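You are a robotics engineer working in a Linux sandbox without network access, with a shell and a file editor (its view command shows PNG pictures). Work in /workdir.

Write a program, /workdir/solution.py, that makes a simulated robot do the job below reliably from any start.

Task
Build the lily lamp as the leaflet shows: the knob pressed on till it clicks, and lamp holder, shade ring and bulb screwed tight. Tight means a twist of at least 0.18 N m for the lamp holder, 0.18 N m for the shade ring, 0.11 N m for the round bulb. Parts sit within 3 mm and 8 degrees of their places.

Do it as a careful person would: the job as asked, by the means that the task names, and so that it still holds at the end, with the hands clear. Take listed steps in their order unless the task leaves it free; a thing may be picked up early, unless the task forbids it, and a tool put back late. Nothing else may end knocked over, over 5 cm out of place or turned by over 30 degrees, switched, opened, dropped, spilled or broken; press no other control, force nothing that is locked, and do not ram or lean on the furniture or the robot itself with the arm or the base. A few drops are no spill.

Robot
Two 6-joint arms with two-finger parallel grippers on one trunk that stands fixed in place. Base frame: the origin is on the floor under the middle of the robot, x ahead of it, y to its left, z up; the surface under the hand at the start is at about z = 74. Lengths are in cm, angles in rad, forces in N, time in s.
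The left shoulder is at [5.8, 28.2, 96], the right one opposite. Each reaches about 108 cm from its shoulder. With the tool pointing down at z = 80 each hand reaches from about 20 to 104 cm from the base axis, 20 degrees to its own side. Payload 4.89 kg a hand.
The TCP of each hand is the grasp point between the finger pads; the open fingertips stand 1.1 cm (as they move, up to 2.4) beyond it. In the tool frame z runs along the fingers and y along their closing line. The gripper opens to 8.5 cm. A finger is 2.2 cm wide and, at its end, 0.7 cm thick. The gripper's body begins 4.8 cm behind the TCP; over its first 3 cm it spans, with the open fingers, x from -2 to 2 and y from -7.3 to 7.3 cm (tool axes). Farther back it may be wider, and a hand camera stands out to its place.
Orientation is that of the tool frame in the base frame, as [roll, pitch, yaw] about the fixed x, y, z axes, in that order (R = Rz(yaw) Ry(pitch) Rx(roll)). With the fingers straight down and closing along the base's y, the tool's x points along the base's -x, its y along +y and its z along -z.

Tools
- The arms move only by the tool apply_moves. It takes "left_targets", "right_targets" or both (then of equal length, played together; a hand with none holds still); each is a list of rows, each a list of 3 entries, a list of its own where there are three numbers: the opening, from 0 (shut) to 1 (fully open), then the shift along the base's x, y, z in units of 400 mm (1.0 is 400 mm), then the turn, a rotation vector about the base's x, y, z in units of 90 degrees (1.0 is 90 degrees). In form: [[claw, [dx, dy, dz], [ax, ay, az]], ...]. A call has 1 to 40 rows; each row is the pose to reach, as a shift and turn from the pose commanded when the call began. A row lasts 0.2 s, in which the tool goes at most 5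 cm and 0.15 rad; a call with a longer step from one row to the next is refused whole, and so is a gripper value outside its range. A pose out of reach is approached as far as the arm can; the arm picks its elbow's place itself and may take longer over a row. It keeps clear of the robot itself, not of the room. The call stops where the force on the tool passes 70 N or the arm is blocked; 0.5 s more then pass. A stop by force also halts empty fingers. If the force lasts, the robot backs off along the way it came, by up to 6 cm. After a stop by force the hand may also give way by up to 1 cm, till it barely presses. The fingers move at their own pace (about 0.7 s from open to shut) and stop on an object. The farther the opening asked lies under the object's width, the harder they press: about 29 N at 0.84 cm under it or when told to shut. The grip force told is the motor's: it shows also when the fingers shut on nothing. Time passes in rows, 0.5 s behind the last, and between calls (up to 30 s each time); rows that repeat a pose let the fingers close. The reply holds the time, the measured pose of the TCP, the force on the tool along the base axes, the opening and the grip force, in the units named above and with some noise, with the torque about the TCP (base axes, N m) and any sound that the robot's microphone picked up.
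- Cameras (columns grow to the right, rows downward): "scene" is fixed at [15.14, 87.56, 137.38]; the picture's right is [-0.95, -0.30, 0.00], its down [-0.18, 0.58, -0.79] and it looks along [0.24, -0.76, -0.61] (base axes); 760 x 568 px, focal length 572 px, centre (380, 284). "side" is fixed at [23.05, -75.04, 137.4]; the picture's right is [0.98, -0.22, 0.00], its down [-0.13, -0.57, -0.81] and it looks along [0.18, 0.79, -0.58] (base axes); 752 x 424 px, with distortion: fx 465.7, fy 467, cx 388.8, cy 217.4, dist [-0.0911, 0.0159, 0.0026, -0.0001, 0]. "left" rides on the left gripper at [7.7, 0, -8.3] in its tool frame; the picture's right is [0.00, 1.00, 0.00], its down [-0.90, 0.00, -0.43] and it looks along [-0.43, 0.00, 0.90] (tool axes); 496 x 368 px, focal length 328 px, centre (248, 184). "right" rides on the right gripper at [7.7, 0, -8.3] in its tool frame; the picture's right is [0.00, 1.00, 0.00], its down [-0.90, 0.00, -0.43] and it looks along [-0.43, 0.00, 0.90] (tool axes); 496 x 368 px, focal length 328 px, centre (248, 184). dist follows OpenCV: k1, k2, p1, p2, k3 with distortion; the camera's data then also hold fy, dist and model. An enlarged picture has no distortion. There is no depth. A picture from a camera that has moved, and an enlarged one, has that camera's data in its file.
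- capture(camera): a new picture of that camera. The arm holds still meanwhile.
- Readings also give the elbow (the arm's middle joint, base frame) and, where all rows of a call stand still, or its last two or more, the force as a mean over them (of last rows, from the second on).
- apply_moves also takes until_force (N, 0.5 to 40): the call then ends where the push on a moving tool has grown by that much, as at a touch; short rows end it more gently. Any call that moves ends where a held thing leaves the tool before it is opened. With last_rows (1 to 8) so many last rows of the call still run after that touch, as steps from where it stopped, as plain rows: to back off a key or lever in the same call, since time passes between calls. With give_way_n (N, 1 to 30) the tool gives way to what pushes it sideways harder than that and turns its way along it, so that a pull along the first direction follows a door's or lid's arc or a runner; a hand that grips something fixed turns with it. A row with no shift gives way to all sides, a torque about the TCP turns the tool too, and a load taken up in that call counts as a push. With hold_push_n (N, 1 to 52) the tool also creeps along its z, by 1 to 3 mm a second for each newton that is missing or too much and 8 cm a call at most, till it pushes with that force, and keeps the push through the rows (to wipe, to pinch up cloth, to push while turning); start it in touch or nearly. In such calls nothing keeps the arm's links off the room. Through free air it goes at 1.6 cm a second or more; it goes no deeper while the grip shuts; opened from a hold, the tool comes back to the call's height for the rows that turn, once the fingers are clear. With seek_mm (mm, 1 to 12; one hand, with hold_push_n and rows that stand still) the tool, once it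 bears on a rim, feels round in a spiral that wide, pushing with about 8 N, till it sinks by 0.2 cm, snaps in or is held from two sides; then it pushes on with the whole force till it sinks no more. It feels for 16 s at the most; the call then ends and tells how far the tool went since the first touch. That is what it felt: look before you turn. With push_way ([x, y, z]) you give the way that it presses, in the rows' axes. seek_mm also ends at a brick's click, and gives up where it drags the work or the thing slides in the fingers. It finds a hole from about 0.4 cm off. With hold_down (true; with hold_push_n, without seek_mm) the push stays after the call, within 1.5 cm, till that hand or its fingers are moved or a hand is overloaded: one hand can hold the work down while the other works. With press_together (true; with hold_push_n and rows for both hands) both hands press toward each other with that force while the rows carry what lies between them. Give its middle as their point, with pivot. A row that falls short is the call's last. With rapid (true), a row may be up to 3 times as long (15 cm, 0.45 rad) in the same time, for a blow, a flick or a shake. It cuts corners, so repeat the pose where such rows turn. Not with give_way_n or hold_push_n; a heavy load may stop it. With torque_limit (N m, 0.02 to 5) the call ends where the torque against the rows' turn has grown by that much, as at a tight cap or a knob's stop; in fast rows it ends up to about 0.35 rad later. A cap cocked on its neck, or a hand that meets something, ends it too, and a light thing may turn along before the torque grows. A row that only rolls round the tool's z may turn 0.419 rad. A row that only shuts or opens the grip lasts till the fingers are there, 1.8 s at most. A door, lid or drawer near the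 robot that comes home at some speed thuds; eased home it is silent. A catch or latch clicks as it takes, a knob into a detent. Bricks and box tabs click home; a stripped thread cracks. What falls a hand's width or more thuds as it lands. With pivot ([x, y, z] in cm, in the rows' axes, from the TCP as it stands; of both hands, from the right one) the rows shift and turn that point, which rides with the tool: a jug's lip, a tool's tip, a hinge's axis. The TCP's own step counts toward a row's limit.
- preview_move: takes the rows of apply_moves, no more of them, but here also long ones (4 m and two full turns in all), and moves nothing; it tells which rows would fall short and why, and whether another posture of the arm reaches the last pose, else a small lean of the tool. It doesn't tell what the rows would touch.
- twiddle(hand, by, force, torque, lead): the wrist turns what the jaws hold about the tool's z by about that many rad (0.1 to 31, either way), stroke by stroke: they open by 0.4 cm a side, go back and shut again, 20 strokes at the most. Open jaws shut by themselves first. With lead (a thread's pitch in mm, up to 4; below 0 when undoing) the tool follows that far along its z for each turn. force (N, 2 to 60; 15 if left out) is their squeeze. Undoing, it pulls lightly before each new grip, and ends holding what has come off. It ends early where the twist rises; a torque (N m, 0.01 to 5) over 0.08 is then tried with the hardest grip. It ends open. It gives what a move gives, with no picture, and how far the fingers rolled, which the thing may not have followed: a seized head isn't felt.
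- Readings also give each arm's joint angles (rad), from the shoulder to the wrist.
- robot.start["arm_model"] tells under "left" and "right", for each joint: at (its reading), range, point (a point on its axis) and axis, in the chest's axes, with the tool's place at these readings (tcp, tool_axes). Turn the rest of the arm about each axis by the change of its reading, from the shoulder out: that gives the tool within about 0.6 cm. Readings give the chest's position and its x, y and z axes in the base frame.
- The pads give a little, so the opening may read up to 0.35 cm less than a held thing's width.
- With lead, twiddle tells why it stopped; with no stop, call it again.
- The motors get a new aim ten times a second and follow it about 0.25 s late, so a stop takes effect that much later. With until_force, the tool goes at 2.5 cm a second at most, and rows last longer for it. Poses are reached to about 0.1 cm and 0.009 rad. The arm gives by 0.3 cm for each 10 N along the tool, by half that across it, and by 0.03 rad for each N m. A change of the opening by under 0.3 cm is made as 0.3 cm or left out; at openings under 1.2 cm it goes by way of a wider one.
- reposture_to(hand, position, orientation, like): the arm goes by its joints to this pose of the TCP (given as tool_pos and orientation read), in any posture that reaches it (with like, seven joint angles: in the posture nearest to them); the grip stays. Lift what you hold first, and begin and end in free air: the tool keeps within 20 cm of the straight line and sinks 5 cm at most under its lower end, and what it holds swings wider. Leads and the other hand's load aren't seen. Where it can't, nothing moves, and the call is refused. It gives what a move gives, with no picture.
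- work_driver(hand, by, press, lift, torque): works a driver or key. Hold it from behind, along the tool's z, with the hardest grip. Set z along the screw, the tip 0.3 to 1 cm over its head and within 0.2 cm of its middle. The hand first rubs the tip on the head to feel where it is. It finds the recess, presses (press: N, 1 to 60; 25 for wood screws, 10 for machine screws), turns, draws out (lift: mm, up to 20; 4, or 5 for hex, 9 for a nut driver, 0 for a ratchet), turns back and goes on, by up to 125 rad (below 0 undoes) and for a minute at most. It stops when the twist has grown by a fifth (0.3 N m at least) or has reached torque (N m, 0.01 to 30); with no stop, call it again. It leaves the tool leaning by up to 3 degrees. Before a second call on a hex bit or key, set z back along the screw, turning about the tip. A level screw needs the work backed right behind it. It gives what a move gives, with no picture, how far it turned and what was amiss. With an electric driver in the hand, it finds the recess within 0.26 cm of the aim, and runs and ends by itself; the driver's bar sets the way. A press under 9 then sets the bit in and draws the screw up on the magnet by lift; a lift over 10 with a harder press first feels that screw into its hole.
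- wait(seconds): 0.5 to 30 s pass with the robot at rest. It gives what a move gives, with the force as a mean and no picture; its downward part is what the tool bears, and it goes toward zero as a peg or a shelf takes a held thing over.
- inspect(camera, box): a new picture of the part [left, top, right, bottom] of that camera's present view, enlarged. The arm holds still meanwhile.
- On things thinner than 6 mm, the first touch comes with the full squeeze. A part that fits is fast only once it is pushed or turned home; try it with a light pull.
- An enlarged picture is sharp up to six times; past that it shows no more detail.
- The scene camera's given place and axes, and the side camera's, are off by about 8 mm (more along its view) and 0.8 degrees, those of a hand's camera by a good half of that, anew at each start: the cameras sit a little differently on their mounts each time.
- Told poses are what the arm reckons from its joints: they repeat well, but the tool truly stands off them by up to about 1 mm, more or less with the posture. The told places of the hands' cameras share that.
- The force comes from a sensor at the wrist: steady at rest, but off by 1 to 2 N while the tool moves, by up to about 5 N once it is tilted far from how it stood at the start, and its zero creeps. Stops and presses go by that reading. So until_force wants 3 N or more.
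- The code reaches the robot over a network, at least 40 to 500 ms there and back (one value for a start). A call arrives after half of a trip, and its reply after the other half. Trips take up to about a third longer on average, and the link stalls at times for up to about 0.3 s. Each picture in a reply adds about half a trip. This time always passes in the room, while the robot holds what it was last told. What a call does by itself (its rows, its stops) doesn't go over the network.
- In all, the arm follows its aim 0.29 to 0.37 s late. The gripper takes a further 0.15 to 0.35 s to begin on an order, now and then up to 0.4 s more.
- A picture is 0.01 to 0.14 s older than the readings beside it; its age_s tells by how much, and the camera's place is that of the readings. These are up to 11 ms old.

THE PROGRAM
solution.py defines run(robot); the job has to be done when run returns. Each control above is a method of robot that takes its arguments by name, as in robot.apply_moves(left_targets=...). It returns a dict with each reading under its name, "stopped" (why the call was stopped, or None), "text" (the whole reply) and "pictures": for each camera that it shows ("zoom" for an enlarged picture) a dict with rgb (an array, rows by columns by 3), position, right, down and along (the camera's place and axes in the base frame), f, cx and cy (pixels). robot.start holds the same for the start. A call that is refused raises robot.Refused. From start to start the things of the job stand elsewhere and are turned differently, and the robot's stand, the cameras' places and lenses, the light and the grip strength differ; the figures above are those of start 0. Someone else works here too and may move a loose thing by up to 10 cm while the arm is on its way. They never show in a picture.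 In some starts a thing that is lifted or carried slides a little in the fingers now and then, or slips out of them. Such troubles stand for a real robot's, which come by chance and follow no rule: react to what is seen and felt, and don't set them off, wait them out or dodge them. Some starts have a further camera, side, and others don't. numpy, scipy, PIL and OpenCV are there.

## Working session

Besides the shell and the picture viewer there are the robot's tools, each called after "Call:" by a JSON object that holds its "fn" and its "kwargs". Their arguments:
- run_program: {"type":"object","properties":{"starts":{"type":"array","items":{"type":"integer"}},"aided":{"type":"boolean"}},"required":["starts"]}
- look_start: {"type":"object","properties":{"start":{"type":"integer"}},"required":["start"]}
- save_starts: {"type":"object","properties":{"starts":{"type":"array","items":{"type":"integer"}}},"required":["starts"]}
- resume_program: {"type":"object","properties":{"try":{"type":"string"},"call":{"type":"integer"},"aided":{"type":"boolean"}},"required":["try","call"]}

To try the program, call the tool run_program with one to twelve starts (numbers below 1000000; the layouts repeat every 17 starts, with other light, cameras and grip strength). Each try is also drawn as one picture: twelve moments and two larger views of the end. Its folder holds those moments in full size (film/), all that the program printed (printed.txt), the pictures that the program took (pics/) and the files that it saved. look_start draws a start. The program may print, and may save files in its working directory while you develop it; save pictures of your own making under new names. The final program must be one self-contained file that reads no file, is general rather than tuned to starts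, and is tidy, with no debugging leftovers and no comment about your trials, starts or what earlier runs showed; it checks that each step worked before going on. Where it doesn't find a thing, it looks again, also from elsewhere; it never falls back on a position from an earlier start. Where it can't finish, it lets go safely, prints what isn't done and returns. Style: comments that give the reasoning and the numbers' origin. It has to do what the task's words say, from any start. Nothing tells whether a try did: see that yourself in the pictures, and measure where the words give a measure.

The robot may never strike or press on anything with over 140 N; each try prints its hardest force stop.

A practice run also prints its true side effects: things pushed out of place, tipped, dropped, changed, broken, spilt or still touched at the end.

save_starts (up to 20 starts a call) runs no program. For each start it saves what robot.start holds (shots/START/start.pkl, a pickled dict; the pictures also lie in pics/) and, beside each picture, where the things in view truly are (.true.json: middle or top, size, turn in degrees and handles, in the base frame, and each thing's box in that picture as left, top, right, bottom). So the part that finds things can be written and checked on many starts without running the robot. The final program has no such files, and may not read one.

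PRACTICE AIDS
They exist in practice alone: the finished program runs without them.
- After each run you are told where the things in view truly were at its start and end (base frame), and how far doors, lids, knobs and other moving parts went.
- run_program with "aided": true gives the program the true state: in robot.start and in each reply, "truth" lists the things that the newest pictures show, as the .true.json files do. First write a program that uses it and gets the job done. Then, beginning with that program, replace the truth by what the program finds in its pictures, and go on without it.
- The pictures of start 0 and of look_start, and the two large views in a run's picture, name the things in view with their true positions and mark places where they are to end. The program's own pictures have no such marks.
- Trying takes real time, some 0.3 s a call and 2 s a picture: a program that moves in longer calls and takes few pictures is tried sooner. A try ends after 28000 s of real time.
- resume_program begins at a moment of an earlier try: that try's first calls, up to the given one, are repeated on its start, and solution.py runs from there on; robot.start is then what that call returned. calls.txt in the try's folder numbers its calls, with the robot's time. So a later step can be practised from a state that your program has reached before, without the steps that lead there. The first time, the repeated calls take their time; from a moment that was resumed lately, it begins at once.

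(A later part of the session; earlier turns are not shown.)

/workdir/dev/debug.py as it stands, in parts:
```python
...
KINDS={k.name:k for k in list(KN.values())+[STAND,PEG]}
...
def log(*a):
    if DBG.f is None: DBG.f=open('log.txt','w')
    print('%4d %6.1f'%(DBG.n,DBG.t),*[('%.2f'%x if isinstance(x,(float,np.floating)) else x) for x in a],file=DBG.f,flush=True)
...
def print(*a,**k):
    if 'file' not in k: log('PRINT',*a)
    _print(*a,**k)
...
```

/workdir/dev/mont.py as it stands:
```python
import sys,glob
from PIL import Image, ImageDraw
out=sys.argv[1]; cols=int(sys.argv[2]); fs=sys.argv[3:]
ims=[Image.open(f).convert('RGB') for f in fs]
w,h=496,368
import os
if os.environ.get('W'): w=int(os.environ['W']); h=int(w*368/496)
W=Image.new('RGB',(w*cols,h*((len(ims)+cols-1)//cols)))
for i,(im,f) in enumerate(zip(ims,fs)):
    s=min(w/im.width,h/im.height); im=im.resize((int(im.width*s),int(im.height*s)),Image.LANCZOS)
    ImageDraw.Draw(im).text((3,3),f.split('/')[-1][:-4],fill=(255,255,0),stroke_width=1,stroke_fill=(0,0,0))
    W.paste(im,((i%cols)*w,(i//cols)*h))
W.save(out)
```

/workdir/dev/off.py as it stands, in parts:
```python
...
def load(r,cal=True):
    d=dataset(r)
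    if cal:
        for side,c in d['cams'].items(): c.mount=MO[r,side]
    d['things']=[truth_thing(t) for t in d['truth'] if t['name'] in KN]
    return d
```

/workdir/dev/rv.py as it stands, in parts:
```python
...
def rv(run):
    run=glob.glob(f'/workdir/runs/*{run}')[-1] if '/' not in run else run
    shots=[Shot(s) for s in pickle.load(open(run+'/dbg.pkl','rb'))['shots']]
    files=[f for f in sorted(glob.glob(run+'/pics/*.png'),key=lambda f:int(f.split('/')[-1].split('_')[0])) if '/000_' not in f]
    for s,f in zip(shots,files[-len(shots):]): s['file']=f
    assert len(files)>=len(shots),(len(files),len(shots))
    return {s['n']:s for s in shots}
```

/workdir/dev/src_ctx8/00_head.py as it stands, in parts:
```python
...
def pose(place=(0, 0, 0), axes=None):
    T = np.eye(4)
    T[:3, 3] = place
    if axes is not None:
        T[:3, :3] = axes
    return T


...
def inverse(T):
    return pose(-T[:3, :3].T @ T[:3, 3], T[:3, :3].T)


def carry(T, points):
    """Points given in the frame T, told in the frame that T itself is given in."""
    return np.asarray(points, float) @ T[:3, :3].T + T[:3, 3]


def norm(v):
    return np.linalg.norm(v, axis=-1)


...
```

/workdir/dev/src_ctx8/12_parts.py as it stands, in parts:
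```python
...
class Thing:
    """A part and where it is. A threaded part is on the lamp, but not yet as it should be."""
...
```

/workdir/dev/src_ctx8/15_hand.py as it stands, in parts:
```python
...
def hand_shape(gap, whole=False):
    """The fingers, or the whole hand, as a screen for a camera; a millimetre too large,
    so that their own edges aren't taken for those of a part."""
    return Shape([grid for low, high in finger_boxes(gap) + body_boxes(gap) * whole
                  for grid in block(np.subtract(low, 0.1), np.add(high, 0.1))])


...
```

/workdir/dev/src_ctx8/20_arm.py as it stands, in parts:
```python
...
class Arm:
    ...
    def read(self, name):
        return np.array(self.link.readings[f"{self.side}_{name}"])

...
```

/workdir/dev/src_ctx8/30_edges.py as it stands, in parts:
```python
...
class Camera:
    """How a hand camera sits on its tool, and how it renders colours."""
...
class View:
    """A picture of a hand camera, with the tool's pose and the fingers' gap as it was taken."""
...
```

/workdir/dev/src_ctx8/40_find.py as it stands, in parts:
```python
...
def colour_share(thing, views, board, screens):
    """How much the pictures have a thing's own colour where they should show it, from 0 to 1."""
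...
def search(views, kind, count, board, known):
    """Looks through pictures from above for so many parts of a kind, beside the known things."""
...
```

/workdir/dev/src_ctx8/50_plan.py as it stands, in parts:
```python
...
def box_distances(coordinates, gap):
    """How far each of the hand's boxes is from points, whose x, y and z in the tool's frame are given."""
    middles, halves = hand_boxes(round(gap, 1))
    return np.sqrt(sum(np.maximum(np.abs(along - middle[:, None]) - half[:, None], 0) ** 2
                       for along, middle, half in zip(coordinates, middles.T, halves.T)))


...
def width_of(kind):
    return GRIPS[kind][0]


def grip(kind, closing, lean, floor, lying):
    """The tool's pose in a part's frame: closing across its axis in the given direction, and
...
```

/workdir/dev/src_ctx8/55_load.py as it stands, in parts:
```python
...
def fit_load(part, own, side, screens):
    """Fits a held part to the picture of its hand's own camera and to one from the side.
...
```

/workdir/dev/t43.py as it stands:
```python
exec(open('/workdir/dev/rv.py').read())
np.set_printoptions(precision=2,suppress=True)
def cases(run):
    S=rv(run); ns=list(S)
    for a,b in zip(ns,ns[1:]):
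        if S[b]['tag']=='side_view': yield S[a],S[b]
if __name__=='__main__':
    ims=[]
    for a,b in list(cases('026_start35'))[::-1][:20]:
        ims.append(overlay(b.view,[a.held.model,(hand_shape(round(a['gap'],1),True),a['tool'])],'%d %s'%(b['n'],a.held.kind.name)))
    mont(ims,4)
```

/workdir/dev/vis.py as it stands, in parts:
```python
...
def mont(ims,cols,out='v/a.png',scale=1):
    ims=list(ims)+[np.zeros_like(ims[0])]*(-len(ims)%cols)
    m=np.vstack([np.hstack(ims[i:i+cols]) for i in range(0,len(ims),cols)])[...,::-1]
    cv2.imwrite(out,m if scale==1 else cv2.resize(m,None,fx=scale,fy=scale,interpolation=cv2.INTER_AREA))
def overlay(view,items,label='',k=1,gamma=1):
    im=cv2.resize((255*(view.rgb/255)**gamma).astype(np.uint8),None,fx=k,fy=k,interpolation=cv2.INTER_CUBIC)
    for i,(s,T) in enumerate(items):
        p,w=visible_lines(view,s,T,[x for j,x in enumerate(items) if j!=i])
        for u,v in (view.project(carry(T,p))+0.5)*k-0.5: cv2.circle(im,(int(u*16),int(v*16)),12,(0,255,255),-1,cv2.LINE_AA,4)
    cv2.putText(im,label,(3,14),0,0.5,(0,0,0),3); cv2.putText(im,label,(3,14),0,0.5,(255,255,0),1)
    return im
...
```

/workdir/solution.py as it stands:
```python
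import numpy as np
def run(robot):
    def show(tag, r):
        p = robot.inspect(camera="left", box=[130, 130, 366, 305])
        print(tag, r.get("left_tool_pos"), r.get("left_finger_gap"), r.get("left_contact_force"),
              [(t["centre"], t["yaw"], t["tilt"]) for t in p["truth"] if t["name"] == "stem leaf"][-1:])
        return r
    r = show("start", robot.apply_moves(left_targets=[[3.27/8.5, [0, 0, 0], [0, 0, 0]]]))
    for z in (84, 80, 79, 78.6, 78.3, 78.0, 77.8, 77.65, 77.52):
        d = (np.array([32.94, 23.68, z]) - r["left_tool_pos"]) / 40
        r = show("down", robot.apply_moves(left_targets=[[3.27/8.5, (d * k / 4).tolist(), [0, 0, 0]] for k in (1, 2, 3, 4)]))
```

```bash
cd /workdir && cat dev/rv.py dev/off.py dev/t44.py dev/t45.py; ls runs/028_start63/pics | tr '\n' ' ' | tail -c 2500; W=440 python dev/mont.py v/a.png 4 runs/031_start63/pics/*.png
```

```text
# review helpers: python -i or exec; rv(run) -> shots with views
import glob,sys,pickle,time,json
for f in sorted(glob.glob('/workdir/dev/src/*.py')): exec(compile(open(f).read(),f,'exec'))
exec(open('/workdir/dev/vis.py').read())
_s=open('/workdir/dev/debug.py').read()
exec(_s[_s.index('KN='):_s.index('class DBG')]); exec(_s[_s.index('def box_mid'):_s.index('_call=Link.call')])
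def things(l): return [Thing(KINDS[n],T) for n,T in l]
class Shot(dict):
    def view(s):
        cam=Camera(); vars(cam).update(s['state']['cams'][s['side']])
        rgb=cv2.imread(s['file'])[...,::-1]
        return View(cam,dict(rgb=rgb,f=s['f'],cx=s['c'][0],cy=s['c'][1]),s['tool'],s['gap'])
    @property
    def lamp(s): return assembled(s['state']['foot'],things(s['state']['mounted']))
    @property
    def loose(s): return things(s['state']['loose'])
    @property
    def board(s): return s['state']['board']
    @property
    def fixtures(s): return [Thing(k,s.board@T) for k,T in FIXTURES]
    @property
    def held(s):
        l=s['state']['loads'][s['side']]; return l and Thing(KINDS[l[0]],s['tool']@l[1])
def rv(run):
    run=glob.glob(f'/workdir/runs/*{run}')[-1] if '/' not in run else run
    shots=[Shot(s) for s in pickle.load(open(run+'/dbg.pkl','rb'))['shots']]
    files=[f for f in sorted(glob.glob(run+'/pics/*.png'),key=lambda f:int(f.split('/')[-1].split('_')[0])) if '/000_' not in f]
    for s,f in zip(shots,files[-len(shots):]): s['file']=f
    assert len(files)>=len(shots),(len(files),len(shots))
    return {s['n']:s for s in shots}
# offline: load modules + datasets
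import glob,sys
for f in sorted(glob.glob('dev/src/*.py')): exec(compile(open(f).read(),f,'exec'))
exec(open('dev/vis.py').read())
MO=pickle.load(open('dev/mounts.pkl','rb'))
KN={'stem sleeve':SLEEVE,'stem leaf':LEAF,'green star calyx':CALYX,'large petal whorl':LARGE,'medium petal whorl':MEDIUM,'small petal whorl':SMALL,'lamp holder':HOLDER,'shade ring':RING,'round bulb':BULB,'dimmer knob':KNOB,'lamp foot':FOOT}
def truth_thing(t):
    k=KN[t['name']]; c=np.array(t['centre'],float); y=t['yaw']*DEG; h=t['size'][2]
    if k is BULB: R=rot((0,0,y))@rot((0,-t['tilt']*DEG,0))
    elif k is SLEEVE and t['tilt']>80: R=rot((0,0,y))@rot((np.pi/2,0,0))
    else: R=rot((0,0,y))
    th=Thing(k,pose(c-R@[{LEAF:4.05,CALYX:0.52}.get(k,0),0,h/2],R)); th.t=t; return th
def load(r,cal=True):
    d=dataset(r)
    if cal:
        for side,c in d['cams'].items(): c.mount=MO[r,side]
    d['things']=[truth_thing(t) for t in d['truth'] if t['name'] in KN]
    return d
exec(open('/workdir/dev/t43.py').read().split("if __name__")[0])
for run in sys.argv[1:]:
  for a,b in cases(run):
    t=time.time(); part=a.held; scr=[t.model for t in a.lamp+a.fixtures[:1]]
    seen,w=fit_load(part,a.view,b.view,scr)
    ws=[fit_thing(seen,[v],scr+x,[1e-4]*6,(0.04,))[1] for v,x in((a.view,[]),(b.view,[(hand_shape(a.view.gap,True),a['tool'])]))]
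    d=inverse(a['tool'])[:3,:3]
    print(run[-2:],a['n'],'%-7s'%part.kind.name[:7],'w %.2f (%.2f %.2f)'%(w,*ws),d@(seen.pose[:3,3]-part.pose[:3,3]),np.round(d@rotvec(seen.pose@inverse(part.pose))/DEG),vs(seen,a['truth']),'%.0fs'%(time.time()-t),flush=True)
exec(open('/workdir/dev/t43.py').read().split("if __name__")[0])
rng=np.random.default_rng(1); E={}; n=0
for run in sys.argv[1:]:
  for a,b in cases(run):
    part=a.held; k=part.kind; scr=[t.model for t in a.lamp+a.fixtures[:1]]
    ref,w=fit_load(part,a.view,b.view,scr)
    e=np.array(vs(ref,a['truth']).split('[')[1].split(']')[0].split(),float); E.setdefault(k.name,[]).append(e)
    cl=a['tool'][:3,1]; ac=unit(np.cross(cl,ref.pose[:3,2])); fr=pose(carry(ref.pose,grip_centre(k)),np.stack([ac,cl,np.cross(ac,cl)],1))
    for i in range(2):
        big=k in(KNOB,SLEEVE,BULB,HOLDER)
        d=rng.uniform(-1,1,6)*[0.55,0,0.55,0.35*(k is BULB),0.7 if big and i else 0.25,0.3*bool(k.period)]
        g=Thing(k,fr@pose(d[:3],rot(d[3:]))@inverse(fr)@ref.pose)
        s,w2=fit_load(g,a.view,b.view,scr); n+=1
        dp=s.pose[:3,3]-ref.pose[:3,3]; dt=norm(between(s.pose[:3,2],ref.pose[:3,2]))/DEG; dy=wrap(yaw_of(inverse(ref.pose)@s.pose),k.period)/DEG if k.period else 0
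        if norm(dp[:2])>0.15 or abs(dp[2])>0.2 or dt>3 or abs(dy)>2: print(run[-2:],a['n'],k.name,'w %.2f %.2f'%(w,w2),d,'->',dp,'%.0f %.0f'%(dt,dy),flush=True)
print(n)
for k,e in E.items(): e=np.array(e); print(k,e.mean(0),np.abs(e).max(0))
_zoom.json 544_zoom.png 546_zoom.json 546_zoom.png 548_zoom.json 548_zoom.png 551_zoom.json 551_zoom.png 553_zoom.json 553_zoom.png 555_zoom.json 555_zoom.png 557_zoom.json 557_zoom.png 559_zoom.json 559_zoom.png 561_zoom.json 561_zoom.png 564_zoom.json 564_zoom.png 566_zoom.json 566_zoom.png 568_zoom.json 568_zoom.png 570_zoom.json 570_zoom.png 572_zoom.json 572_zoom.png 574_zoom.json 574_zoom.png 577_left.json 577_left.png 579_left.json 579_left.png 582_left.json 582_left.png 584_left.json 584_left.png 586_left.json 586_left.png 588_left.json 588_left.png 591_right.json 591_right.png 593_right.json 593_right.png 595_right.json 595_right.png 597_right.json 597_right.png 599_right.json 599_right.png 601_right.json 601_right.png 604_zoom.json 604_zoom.png 606_zoom.json 606_zoom.png 608_left.json 608_left.png 610_left.json 610_left.png 613_left.json 613_left.png 615_left.json 615_left.png 618_right.json 618_right.png 620_right.json 620_right.png 622_right.json 622_right.png 624_right.json 624_right.png 627_zoom.json 627_zoom.png 629_zoom.json 629_zoom.png 631_left.json 631_left.png 633_left.json 633_left.png 635_left.json 635_left.png 639_right.json 639_right.png 641_right.json 641_right.png 643_right.json 643_right.png 646_zoom.json 646_zoom.png 648_zoom.json 648_zoom.png 650_zoom.json 650_zoom.png 652_zoom.json 652_zoom.png 654_zoom.json 654_zoom.png 656_zoom.json 656_zoom.png 658_zoom.json 658_zoom.png 660_zoom.json 660_zoom.png 662_zoom.json 662_zoom.png 664_zoom.json 664_zoom.png 666_zoom.json 666_zoom.png 668_zoom.json 668_zoom.png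 670_zoom.json 670_zoom.png 673_zoom.json 673_zoom.png 676_zoom.json 676_zoom.png 678_zoom.json 678_zoom.png 680_zoom.json 680_zoom.png 682_zoom.json 682_zoom.png 684_zoom.json 684_zoom.png 686_zoom.json 686_zoom.png 689_left.json 689_left.png 691_left.json 691_left.png 693_left.json 693_left.png 695_left.json 695_left.png 697_left.json 697_left.png 699_left.json 699_left.png 702_right.json 702_right.png 704_right.json 704_right.png 706_right.json 706_right.png 708_right.json 708_right.png 711_right.json 711_right.png 713_right.json 713_right.png 716_zoom.json 716_zoom.png 718_zoom.json 718_zoom.png 720_left.json 720_left.png 722_left.json 722_left.png 724_left.json 724_left.png 726_left.json 726_left.png 729_right.json 729_right.png 731_right.json 731_right.png 733_right.json 733_right.png 735_right.json 735_right.png 738_zoom.json 738_zoom.png 741_zoom.json 741_zoom.png 744_zoom.json 744_zoom.png 746_zoom.json 746_zoom.png 
```

View /workdir/v/a.png

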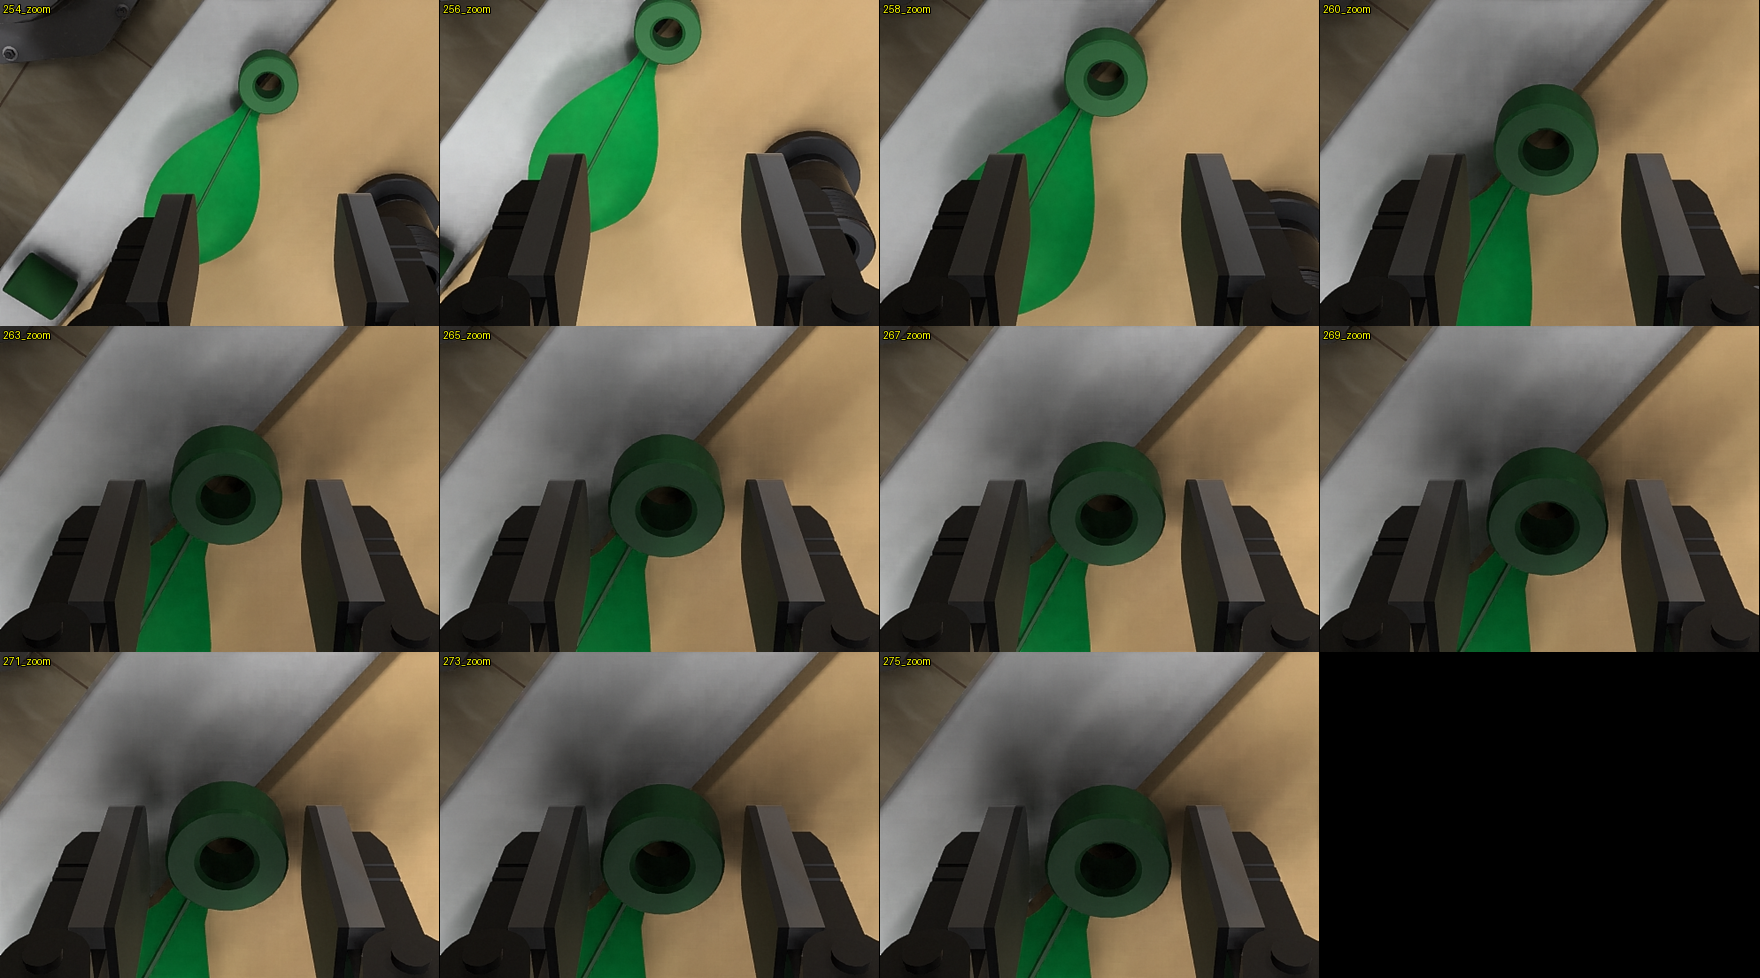

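```bash
cd /workdir && ls runs/029_start63 runs/030_start63; wc -l runs/029_start63/solution.py; cat runs/029_start63/printed.txt | cut -c1-300 | head -20; grep -h -B0 -A1 "fit_load worth" runs/027_*/log.txt | grep fit_load | awk '{print $NF}' | sort -n | head -30 | tr '\n' ' '; echo; cat > dev/t50.py <<'E'
exec(open('/workdir/dev/rv.py').read())
import re
W={};Gp={}
for run in sorted(glob.glob('/workdir/runs/02[4-7]_*')):
    try: L=open(run+'/log.txt').read().split('\n')
    except OSError: continue
    k=None
    for l in L:
        m=re.search(r'   take ([a-z ]+?) (left|right)',l)
        if m: k=m.group(1)
        if 'fit_load worth' in l: W.setdefault(k,[]).append(float(l.split()[-1]))
        if 'took gap' in l: Gp.setdefault(k,[]).append(float(l.split()[-1]))
for k in Gp: print(k,width_of(KINDS[k]),'gap',np.percentile(Gp[k],[0,3,10,50,90,97,100]).round(2),len(Gp[k]),'worth',np.sort(W.get(k,[]))[:6],np.median(W.get(k,[0])))
def petal_room(kind,G,gap):
    cloud = kind.shape.cloud(0.15)
    reach = norm(cloud[:, :2])
    p = cloud[(reach > width_of(kind) / 2 + 0.1)]
    return box_distances(carry(inverse(G), p).T, gap).min()
for k in (LEAF,CALYX,LARGE,MEDIUM,SMALL):
    print(k.name)
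    for lean in (0,10,20,-10,-20,40):
        print(lean,[ '%d:%.2f/%.2f'%(c,petal_room(k,grip(k,c*DEG,lean*DEG,GRIPS[k][1][0],False),width_of(k)),petal_room(k,grip(k,c*DEG,lean*DEG,GRIPS[k][1][0],False),width_of(k)+PLAY)) for c in GRIPS[k][2][:(13 if k is LEAF else 4 if k is CALYX else 1)]])
E
OMP_NUM_THREADS=1 python dev/t50.py
```

```text
runs/029_start63:
calls.txt
dbg.pkl
film
film.png
log.txt
pics
printed.txt
solution.py

runs/030_start63:
calls.txt
film
film.png
pics
printed.txt
solution.py
2256 runs/029_start63/solution.py
ile "solution.py", line 2110, in build
    self.mount(STEPS[len(bench.mounted)])
    ~~~~~~~~~~^^^^^^^^^^^^^^^^^^^^^^^^^^^
  File "solution.py", line 2253, in mount5
    if len(j.bench.mounted)>=5: raise SystemError('stop')
                                ^^^^^^^^^^^^^^^^^^^^^^^^^
SystemError: stop

0.46 0.47 0.48 0.49 0.49 0.50 0.50 0.50 0.50 0.51 0.51 0.51 0.51 0.52 0.53 0.53 0.53 0.53 0.54 0.54 0.54 0.54 0.54 0.55 0.55 0.55 0.55 0.56 0.56 0.57 
knob 2.2 gap [2.15 2.15 2.16 2.17 2.2  2.21 2.21] 29 worth [0.71 0.72 0.73 0.73 0.75 0.75] 0.75
sleeve 2.18 gap [2.11 2.11 2.11 2.16 2.2  2.21 2.21] 84 worth [0.68 0.69 0.72 0.74 0.75 0.75] 0.78
leaf 2.37 gap [2.3  2.31 2.32 2.39 2.41 2.41 2.44] 58 worth [0.57 0.58 0.59 0.6  0.62 0.63] 0.69
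calyx 2.58 gap [2.51 2.52 2.52 2.55 2.56 2.57 2.57] 29 worth [0.59 0.62 0.65 0.66 0.66 0.66] 0.67
lamp holder 2.72 gap [2.75 2.76 2.76 2.8  2.81 2.82 2.82] 29 worth [0.63 0.66 0.66 0.66 0.67 0.67] 0.67
large whorl 4.1 gap [4.06 4.06 4.07 4.08 4.08 4.09 4.09] 30 worth [0.47 0.48 0.5  0.51 0.53 0.53] 0.53
medium whorl 4.1 gap [4.06 4.06 4.07 4.08 4.08 4.09 4.09] 29 worth [0.52 0.53 0.54 0.54 0.54 0.55] 0.55
small whorl 4.1 gap [4.06 4.06 4.07 4.08 4.08 4.09 4.09] 28 worth [0.46 0.49 0.49 0.5  0.5  0.5 ] 0.5
shade ring 4.16 gap [4.05 4.06 4.07 4.12 4.2  4.2  4.22] 38 worth [0.59 0.61 0.62 0.62 0.65 0.66] 0.66
bulb 4.11 gap [3.84 3.86 3.92 4.   4.04 4.05 4.08] 61 worth [0.64 0.64 0.66 0.66 0.67 0.68] 0.69
leaf
0 ['0:0.00/0.00', '15:0.00/0.00', '30:0.00/0.00', '45:0.00/0.00', '60:0.12/0.39', '75:0.47/0.89', '90:0.81/1.25', '105:0.47/0.89', '120:0.12/0.39', '135:0.00/0.00', '150:0.00/0.00', '165:0.00/0.00', '180:0.00/0.00']
10 ['0:0.00/0.00', '15:0.00/0.00', '30:0.00/0.00', '45:0.00/0.00', '60:0.03/0.22', '75:0.39/0.76', '90:0.82/1.27', '105:0.39/0.76', '120:0.01/0.22', '135:0.00/0.00', '150:0.00/0.00', '165:0.00/0.00', '180:0.00/0.00']
20 ['0:0.00/0.00', '15:0.00/0.00', '30:0.00/0.00', '45:0.02/0.02', '60:0.18/0.27', '75:0.44/0.69', '90:0.86/1.25', '105:0.44/0.69', '120:0.19/0.27', '135:0.01/0.02', '150:0.00/0.00', '165:0.00/0.00', '180:0.00/0.00']
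-10 ['0:0.00/0.00', '15:0.00/0.00', '30:0.00/0.00', '45:0.00/0.11', '60:0.21/0.55', '75:0.55/0.96', '90:0.89/1.31', '105:0.55/0.96', '120:0.21/0.54', '135:0.00/0.08', '150:0.00/0.00', '165:0.00/0.00', '180:0.00/0.00']
-20 ['0:0.00/0.00', '15:0.00/0.00', '30:0.00/0.00', '45:0.01/0.24', '60:0.34/0.68', '75:0.68/1.04', '90:1.01/1.39', '105:0.68/1.04', '120:0.34/0.68', '135:0.01/0.24', '150:0.00/0.00', '165:0.00/0.00', '180:0.00/0.00']
40 ['0:0.00/0.00', '15:0.00/0.00', '30:0.22/0.16', '45:0.45/0.49', '60:0.69/0.85', '75:0.94/1.17', '90:1.20/1.59', '105:0.94/1.17', '120:0.69/0.85', '135:0.45/0.49', '150:0.21/0.16', '165:0.00/0.00', '180:0.00/0.00']
calyx
0 ['0:0.12/0.18', '18:0.11/0.17', '36:0.12/0.18', '54:0.11/0.17']
10 ['0:0.16/0.24', '18:0.35/0.40', '36:0.16/0.25', '54:0.12/0.17']
20 ['0:0.22/0.23', '18:0.44/0.45', '36:0.22/0.22', '54:0.12/0.19']
-10 ['0:0.16/0.24', '18:0.13/0.17', '36:0.17/0.25', '54:0.35/0.40']
-20 ['0:0.22/0.24', '18:0.12/0.18', '36:0.22/0.22', '54:0.44/0.45']
40 ['0:0.16/0.20', '18:0.41/0.38', '36:0.16/0.18', '54:0.16/0.18']
large whorl
0 ['30:0.17/0.24']
10 ['30:0.19/0.24']
20 ['30:0.27/0.29']
-10 ['30:0.19/0.24']
-20 ['30:0.27/0.29']
40 ['30:0.41/0.42']
medium whorl
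0 ['30:0.21/0.27']
10 ['30:0.21/0.27']
20 ['30:0.25/0.29']
-10 ['30:0.21/0.27']
-20 ['30:0.25/0.29']
40 ['30:0.38/0.42']
small whorl
0 ['30:0.19/0.25']
10 ['30:0.19/0.26']
20 ['30:0.22/0.28']
-10 ['30:0.19/0.26']
-20 ['30:0.22/0.28']
40 ['30:0.05/0.19']
```

```bash
cd /workdir && for r in runs/028_*; do echo "# $r"; cat $r/printed.txt; done; grep -n -i "take leaf\|took\|load\|feel\|seek\|thread\|confirm\|PRINT\|==" runs/029_start63/log.txt | tail -32 | cut -c1-250; grep -h PRINT runs/02[4-7]_*/log.txt | cut -c13- | sort | uniq -c | sort -rn
```

```text
# runs/028_start61
Step 2: the fingers didn't get the sleeve.
Step 5: the leaf doesn't sit right.
Step 11: the small whorl doesn't sit right.
The lamp is built.
# runs/028_start62
The lamp is built.
# runs/028_start63
Step 5: the leaf isn't on the lamp.
Step 5: the leaf isn't to be seen.
Step 5: the leaf can't be taken as it lies.
Step 5: the leaf isn't to be seen.
Step 5: the leaf isn't to be seen.
Not done: leaf, sleeve, calyx, lamp holder, large whorl, medium whorl, small whorl, shade ring, bulb.
# runs/028_start64
Step 3: the hand touched something on its way to the leaf.
The lamp is built.
# runs/028_start65
Step 1: the fingers didn't get the knob.
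The lamp is built.
# runs/028_start66
The lamp is built.
# runs/028_start67
Step 3: the fingers didn't get the leaf.
The lamp is built.
71: 179  496.3     feel True [-1.21  3.5   0.1 ] bottom [-0.05 -0.02 14.96] F [ 1.  -0.1 -1.1] 
72: 180  509.2     seek None [4] bottom [-0.03 -0.05  8.02] F [ 0.3  0.1 -1.3] : [[1.0, 0.0, 0.0], [0.0, 1.0, 0.0], [0.0, 0.0, 1.0]]
73: 184  520.4     fit_load worth 0.73
74: 184  520.4   load moved [-0.13 -0.    0.23] [ 0.39 -0.61  0.22] old err [-0.17 -0.16  0.24] tilt 0/2 yawerr 1.2 new err [-0.02  0.02  0.11] tilt 1/2 yawerr 0.8
75: 185  523.5     feel False [-2.38 10.    0.4 ] bottom [0.11 0.18 5.49] F [ 0.3 -0.1 -0.6] 
76: 186  526.0     feel True [-1.19  4.    0.1 ] bottom [0.1  0.09 5.05] F [ 0.8  0.6 -0.5] 
77: 192  538.2     fit find_threaded worth 0.81 shift [ 0.14  0.04 -0.07] turn [-0.41  0.33 -1.33]
79: 192  538.2   threaded err [-0.01 -0.08 -0.07] tilt 1/0 yawerr -0.0
80: 192  538.2   confirm seen err [-0.01 -0.08 -0.07] tilt 1/0 yawerr -0.0 SEAT err [-0.15 -0.11  0.  ] tilt 0/0 yawerr 1.3
81: 192  538.2 == mount 3 sleeve
85: 198  559.0   took gap 2.16
86: 203  573.1     fit_load worth 0.77
87: 203  573.1   load moved [-0.02 -0.   -0.02] [ 0.5  -0.21 -0.79] old err [0.03 0.04 0.03] tilt 0/0 new err [0.01 0.02 0.03] tilt 0/0
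90: 206  578.1     feel False [-2.49  3.5   0.4 ] bottom [ 0.04 -0.06 15.44] F [ 1.8  0.7 -0.8] 
91: 207  581.6     feel False [-1.17  3.5   0.1 ] bottom [ 0.02 -0.03 14.24] F [ 1.6 -0.5 -1. ] 
92: 208  586.5     feel False [-7.54 10.    0.4 ] bottom [ 0.01 -0.03  6.73] F [ 0.9  0.  -0.3] 
93: 209  589.3     feel True [-1.23  4.    0.1 ] bottom [ 0.04 -0.07  6.21] F [ 0.7  0.4 -0.7] 
94: 215  602.1     fit find_threaded worth 0.75 shift [ 0.04 -0.02 -0.05] turn [0.35 0.18 0.15]
96: 215  602.1   threaded err [-0.06  0.04 -0.06] tilt 0/0
97: 215  602.1   confirm seen err [-0.06  0.04 -0.06] tilt 0/0 SEAT err [-0.1   0.06 -0.01] tilt 0/0
98: 215  602.1 == mount 4 leaf
99: 215  602.1   take leaf left [33.55 19.73 76.15] lean 0 0 cost 0.61
102: 221  620.8   took gap 2.36
103: 226  635.4     fit_load worth 0.62
104: 226  635.4   load moved [-0.11 -0.   -0.07] [-0.28  0.62 -5.91] old err [-0.48 -0.15 -0.02] tilt 0/0 yawerr -5.8 new err [-0.01 -0.05  0.01] tilt 1/0 yawerr 0.1
107: 229  640.4     feel False [-2.57  3.5   0.4 ] bottom [-0.01 -0.06 15.48] F [ 1.  -0.1  0.8] 
108: 230  644.1     feel False [-1.21  3.5   0.1 ] bottom [ 0.01 -0.05 14.28] F [-0.1 -0.5 -0.1] 
109: 231  647.6     feel False [-4.78 10.    0.4 ] bottom [ 0.01 -0.04  9.43] F [0.4 0.1 0.4] 
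110: 232  650.2     feel True [-1.13  4.    0.1 ] bottom [ 0.05 -0.04  9.08] F [-0.2 -0.1  1.4] 
111: 238  660.9     fit find_threaded worth 0.75 shift [0.04 0.01 0.05] turn [ 0.3  -0.05  0.5 ]
113: 238  660.9   threaded err [0.01 0.03 0.05] tilt 0/0 yawerr -0.2
114: 238  660.9   confirm seen err [0.01 0.03 0.05] tilt 0/0 yawerr -0.2 SEAT err [-0.03  0.02  0.  ] tilt 0/0 yawerr -0.7
     25 PRINT The lamp is built.
      6 PRINT Step 13: the bulb doesn't go into its stand.
      5 PRINT Step 12: the shade ring isn't to be seen.
      4 PRINT Step 13: the bulb isn't where it was.
      2 PRINT Step 9: the large whorl doesn't sit right.
      2 PRINT Step 3: the fingers didn't get the leaf.
      1 PRINT Step 9: the large whorl isn't where it was.
      1 PRINT Step 7: the fingers didn't get the calyx.
      1 PRINT Step 7: the calyx doesn't sit right.
      1 PRINT Step 5: the leaf doesn't sit right.
      1 PRINT Step 5: the fingers didn't get the leaf.
      1 PRINT Step 3: the hand touched something on its way to the leaf.
      1 PRINT Step 1: the right arm didn't get through: stopped in row 10 (right hand): the held thing left the tool; the commanded pose is now the measured one.
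      1 PRINT Step 1: the left arm fell short.
      1 PRINT Step 13: the lamp isn't where it was.
      1 PRINT Step 10: the medium whorl doesn't sit right.
      1 PRINT Not done: small whorl (turned too far).
      1 PRINT Not done: shade ring, bulb.
      1 PRINT Not done: bulb.
```

```bash
cd /workdir && cat dev/vis.py | head -60; ls runs/028_start63/pics | grep png | awk -F_ '$1>245 && $1<285' | tr '\n' ' '; cat runs/028_start63/pics/25[0-9]_zoom.json | head -40
```

```text
# offline helpers: exec'd after the modules
import pickle,glob,time
np.set_printoptions(precision=3, suppress=True, linewidth=200)
def mont(ims,cols,out='v/a.png',scale=1):
    ims=list(ims)+[np.zeros_like(ims[0])]*(-len(ims)%cols)
    m=np.vstack([np.hstack(ims[i:i+cols]) for i in range(0,len(ims),cols)])[...,::-1]
    cv2.imwrite(out,m if scale==1 else cv2.resize(m,None,fx=scale,fy=scale,interpolation=cv2.INTER_AREA))
def overlay(view,items,label='',k=1,gamma=1):
    im=cv2.resize((255*(view.rgb/255)**gamma).astype(np.uint8),None,fx=k,fy=k,interpolation=cv2.INTER_CUBIC)
    for i,(s,T) in enumerate(items):
        p,w=visible_lines(view,s,T,[x for j,x in enumerate(items) if j!=i])
        for u,v in (view.project(carry(T,p))+0.5)*k-0.5: cv2.circle(im,(int(u*16),int(v*16)),12,(0,255,255),-1,cv2.LINE_AA,4)
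    cv2.putText(im,label,(3,14),0,0.5,(0,0,0),3); cv2.putText(im,label,(3,14),0,0.5,(255,255,0),1)
    return im
class Cam0:
    def __init__(s,shot):
        p=shot['pic']; s.told=inverse(shot['tool'])@pose(p['position'],np.array([p['right'],p['down'],p['along']]).T); s.mount=NOMINAL_MOUNT; s.gains=np.ones(3); s.paints=dict(PAINTS)
def dataset(path):
    d=pickle.load(open(path+'/data.pkl','rb')); cams={}
    for s in d['shots']:
        if s['side'] not in cams: cams[s['side']]=Cam0(s)
        s['view']=View(cams[s['side']],s['pic'],s['tool'],round(s['gap'],1))
    d['cams']=cams; return d
RUNS=sorted(p[:-9] for p in glob.glob('runs/01[45]_*/data.pkl'))
248_zoom.png 250_zoom.png 253_zoom.png 259_zoom.png 261_zoom.png 263_zoom.png 267_zoom.png 270_zoom.png 272_zoom.png 277_zoom.png 279_zoom.png {"position": [53.86, 27.7, 109.57], "right": [1.0, 0.0074, 0.0017], "down": [0.0046, -0.7723, 0.6352], "along": [0.006, -0.6352, -0.7723], "f": 543.6, "cx": 252.1, "cy": 273.5, "age_s": 0.02}{"position": [27.81, 30.06, 96.72], "right": [0.7724, 0.6351, -0.0032], "down": [0.5737, -0.6956, 0.4325], "along": [0.2724, -0.3359, -0.9016], "f": 615.7, "cx": 294.9, "cy": 165.2, "age_s": 0.032}{"position": [47.37, 15.8, 103.78], "right": [0.6066, 0.7949, 0.0057], "down": [0.717, -0.5502, 0.4281], "along": [0.3434, -0.2557, -0.9037], "f": 377.1, "cx": 285.2, "cy": 156.4, "age_s": 0.041}
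```

```bash
cd /workdir && cat > dev/t51.py <<'E'
exec(open('/workdir/dev/rv.py').read())
S=rv('029_start63')
def camT(f):
    p=json.load(open(f[:-4]+'.json')); R=np.array([p['right'],p['down'],p['along']]).T
    return pose(p['position'],Rotation.from_matrix(R).as_matrix()),p
told={}
for s in S.values(): told[s['side']]=inverse(s['tool'])@camT(s['file'])[0]
last=S[max(S)]
def V(n,side,gap):
    f='runs/028_start63/pics/%d_zoom.png'%n; T,p=camT(f)
    cam=Camera(); vars(cam).update(last['state']['cams'][side])
    return View(cam,dict(rgb=cv2.imread(f)[...,::-1],f=p['f'],cx=p['cx'],cy=p['cy']),T@inverse(told[side]),gap)
s0=[s for s in S.values() if s['tag']=='measure_load'][-1]
own,side=V(259,'left',2.56),V(261,'right',3.1)
print(own.tool[:3,3],s0['tool'][:3,3])
part=Thing(LEAF,own.tool@s0['state']['loads']['left'][1])
scr=[t.model for t in s0.lamp]
if __name__=='__main__':
    seen,w=fit_load(part,own,side,scr)
    print(w,colour_share(seen,[own],s0.board,[]),colour_share(seen,[side],s0.board,[(hand_shape(own.gap,True),own.tool)]))
    mont([overlay(own,[seen.model]),overlay(side,[seen.model,(hand_shape(own.gap,True),own.tool)])],2)
E
python dev/t51.py
```

```text
[53.794 10.92  95.429] [53.7  10.99 95.52]
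0.3838054917645119 0.73399293 0.5488844
```

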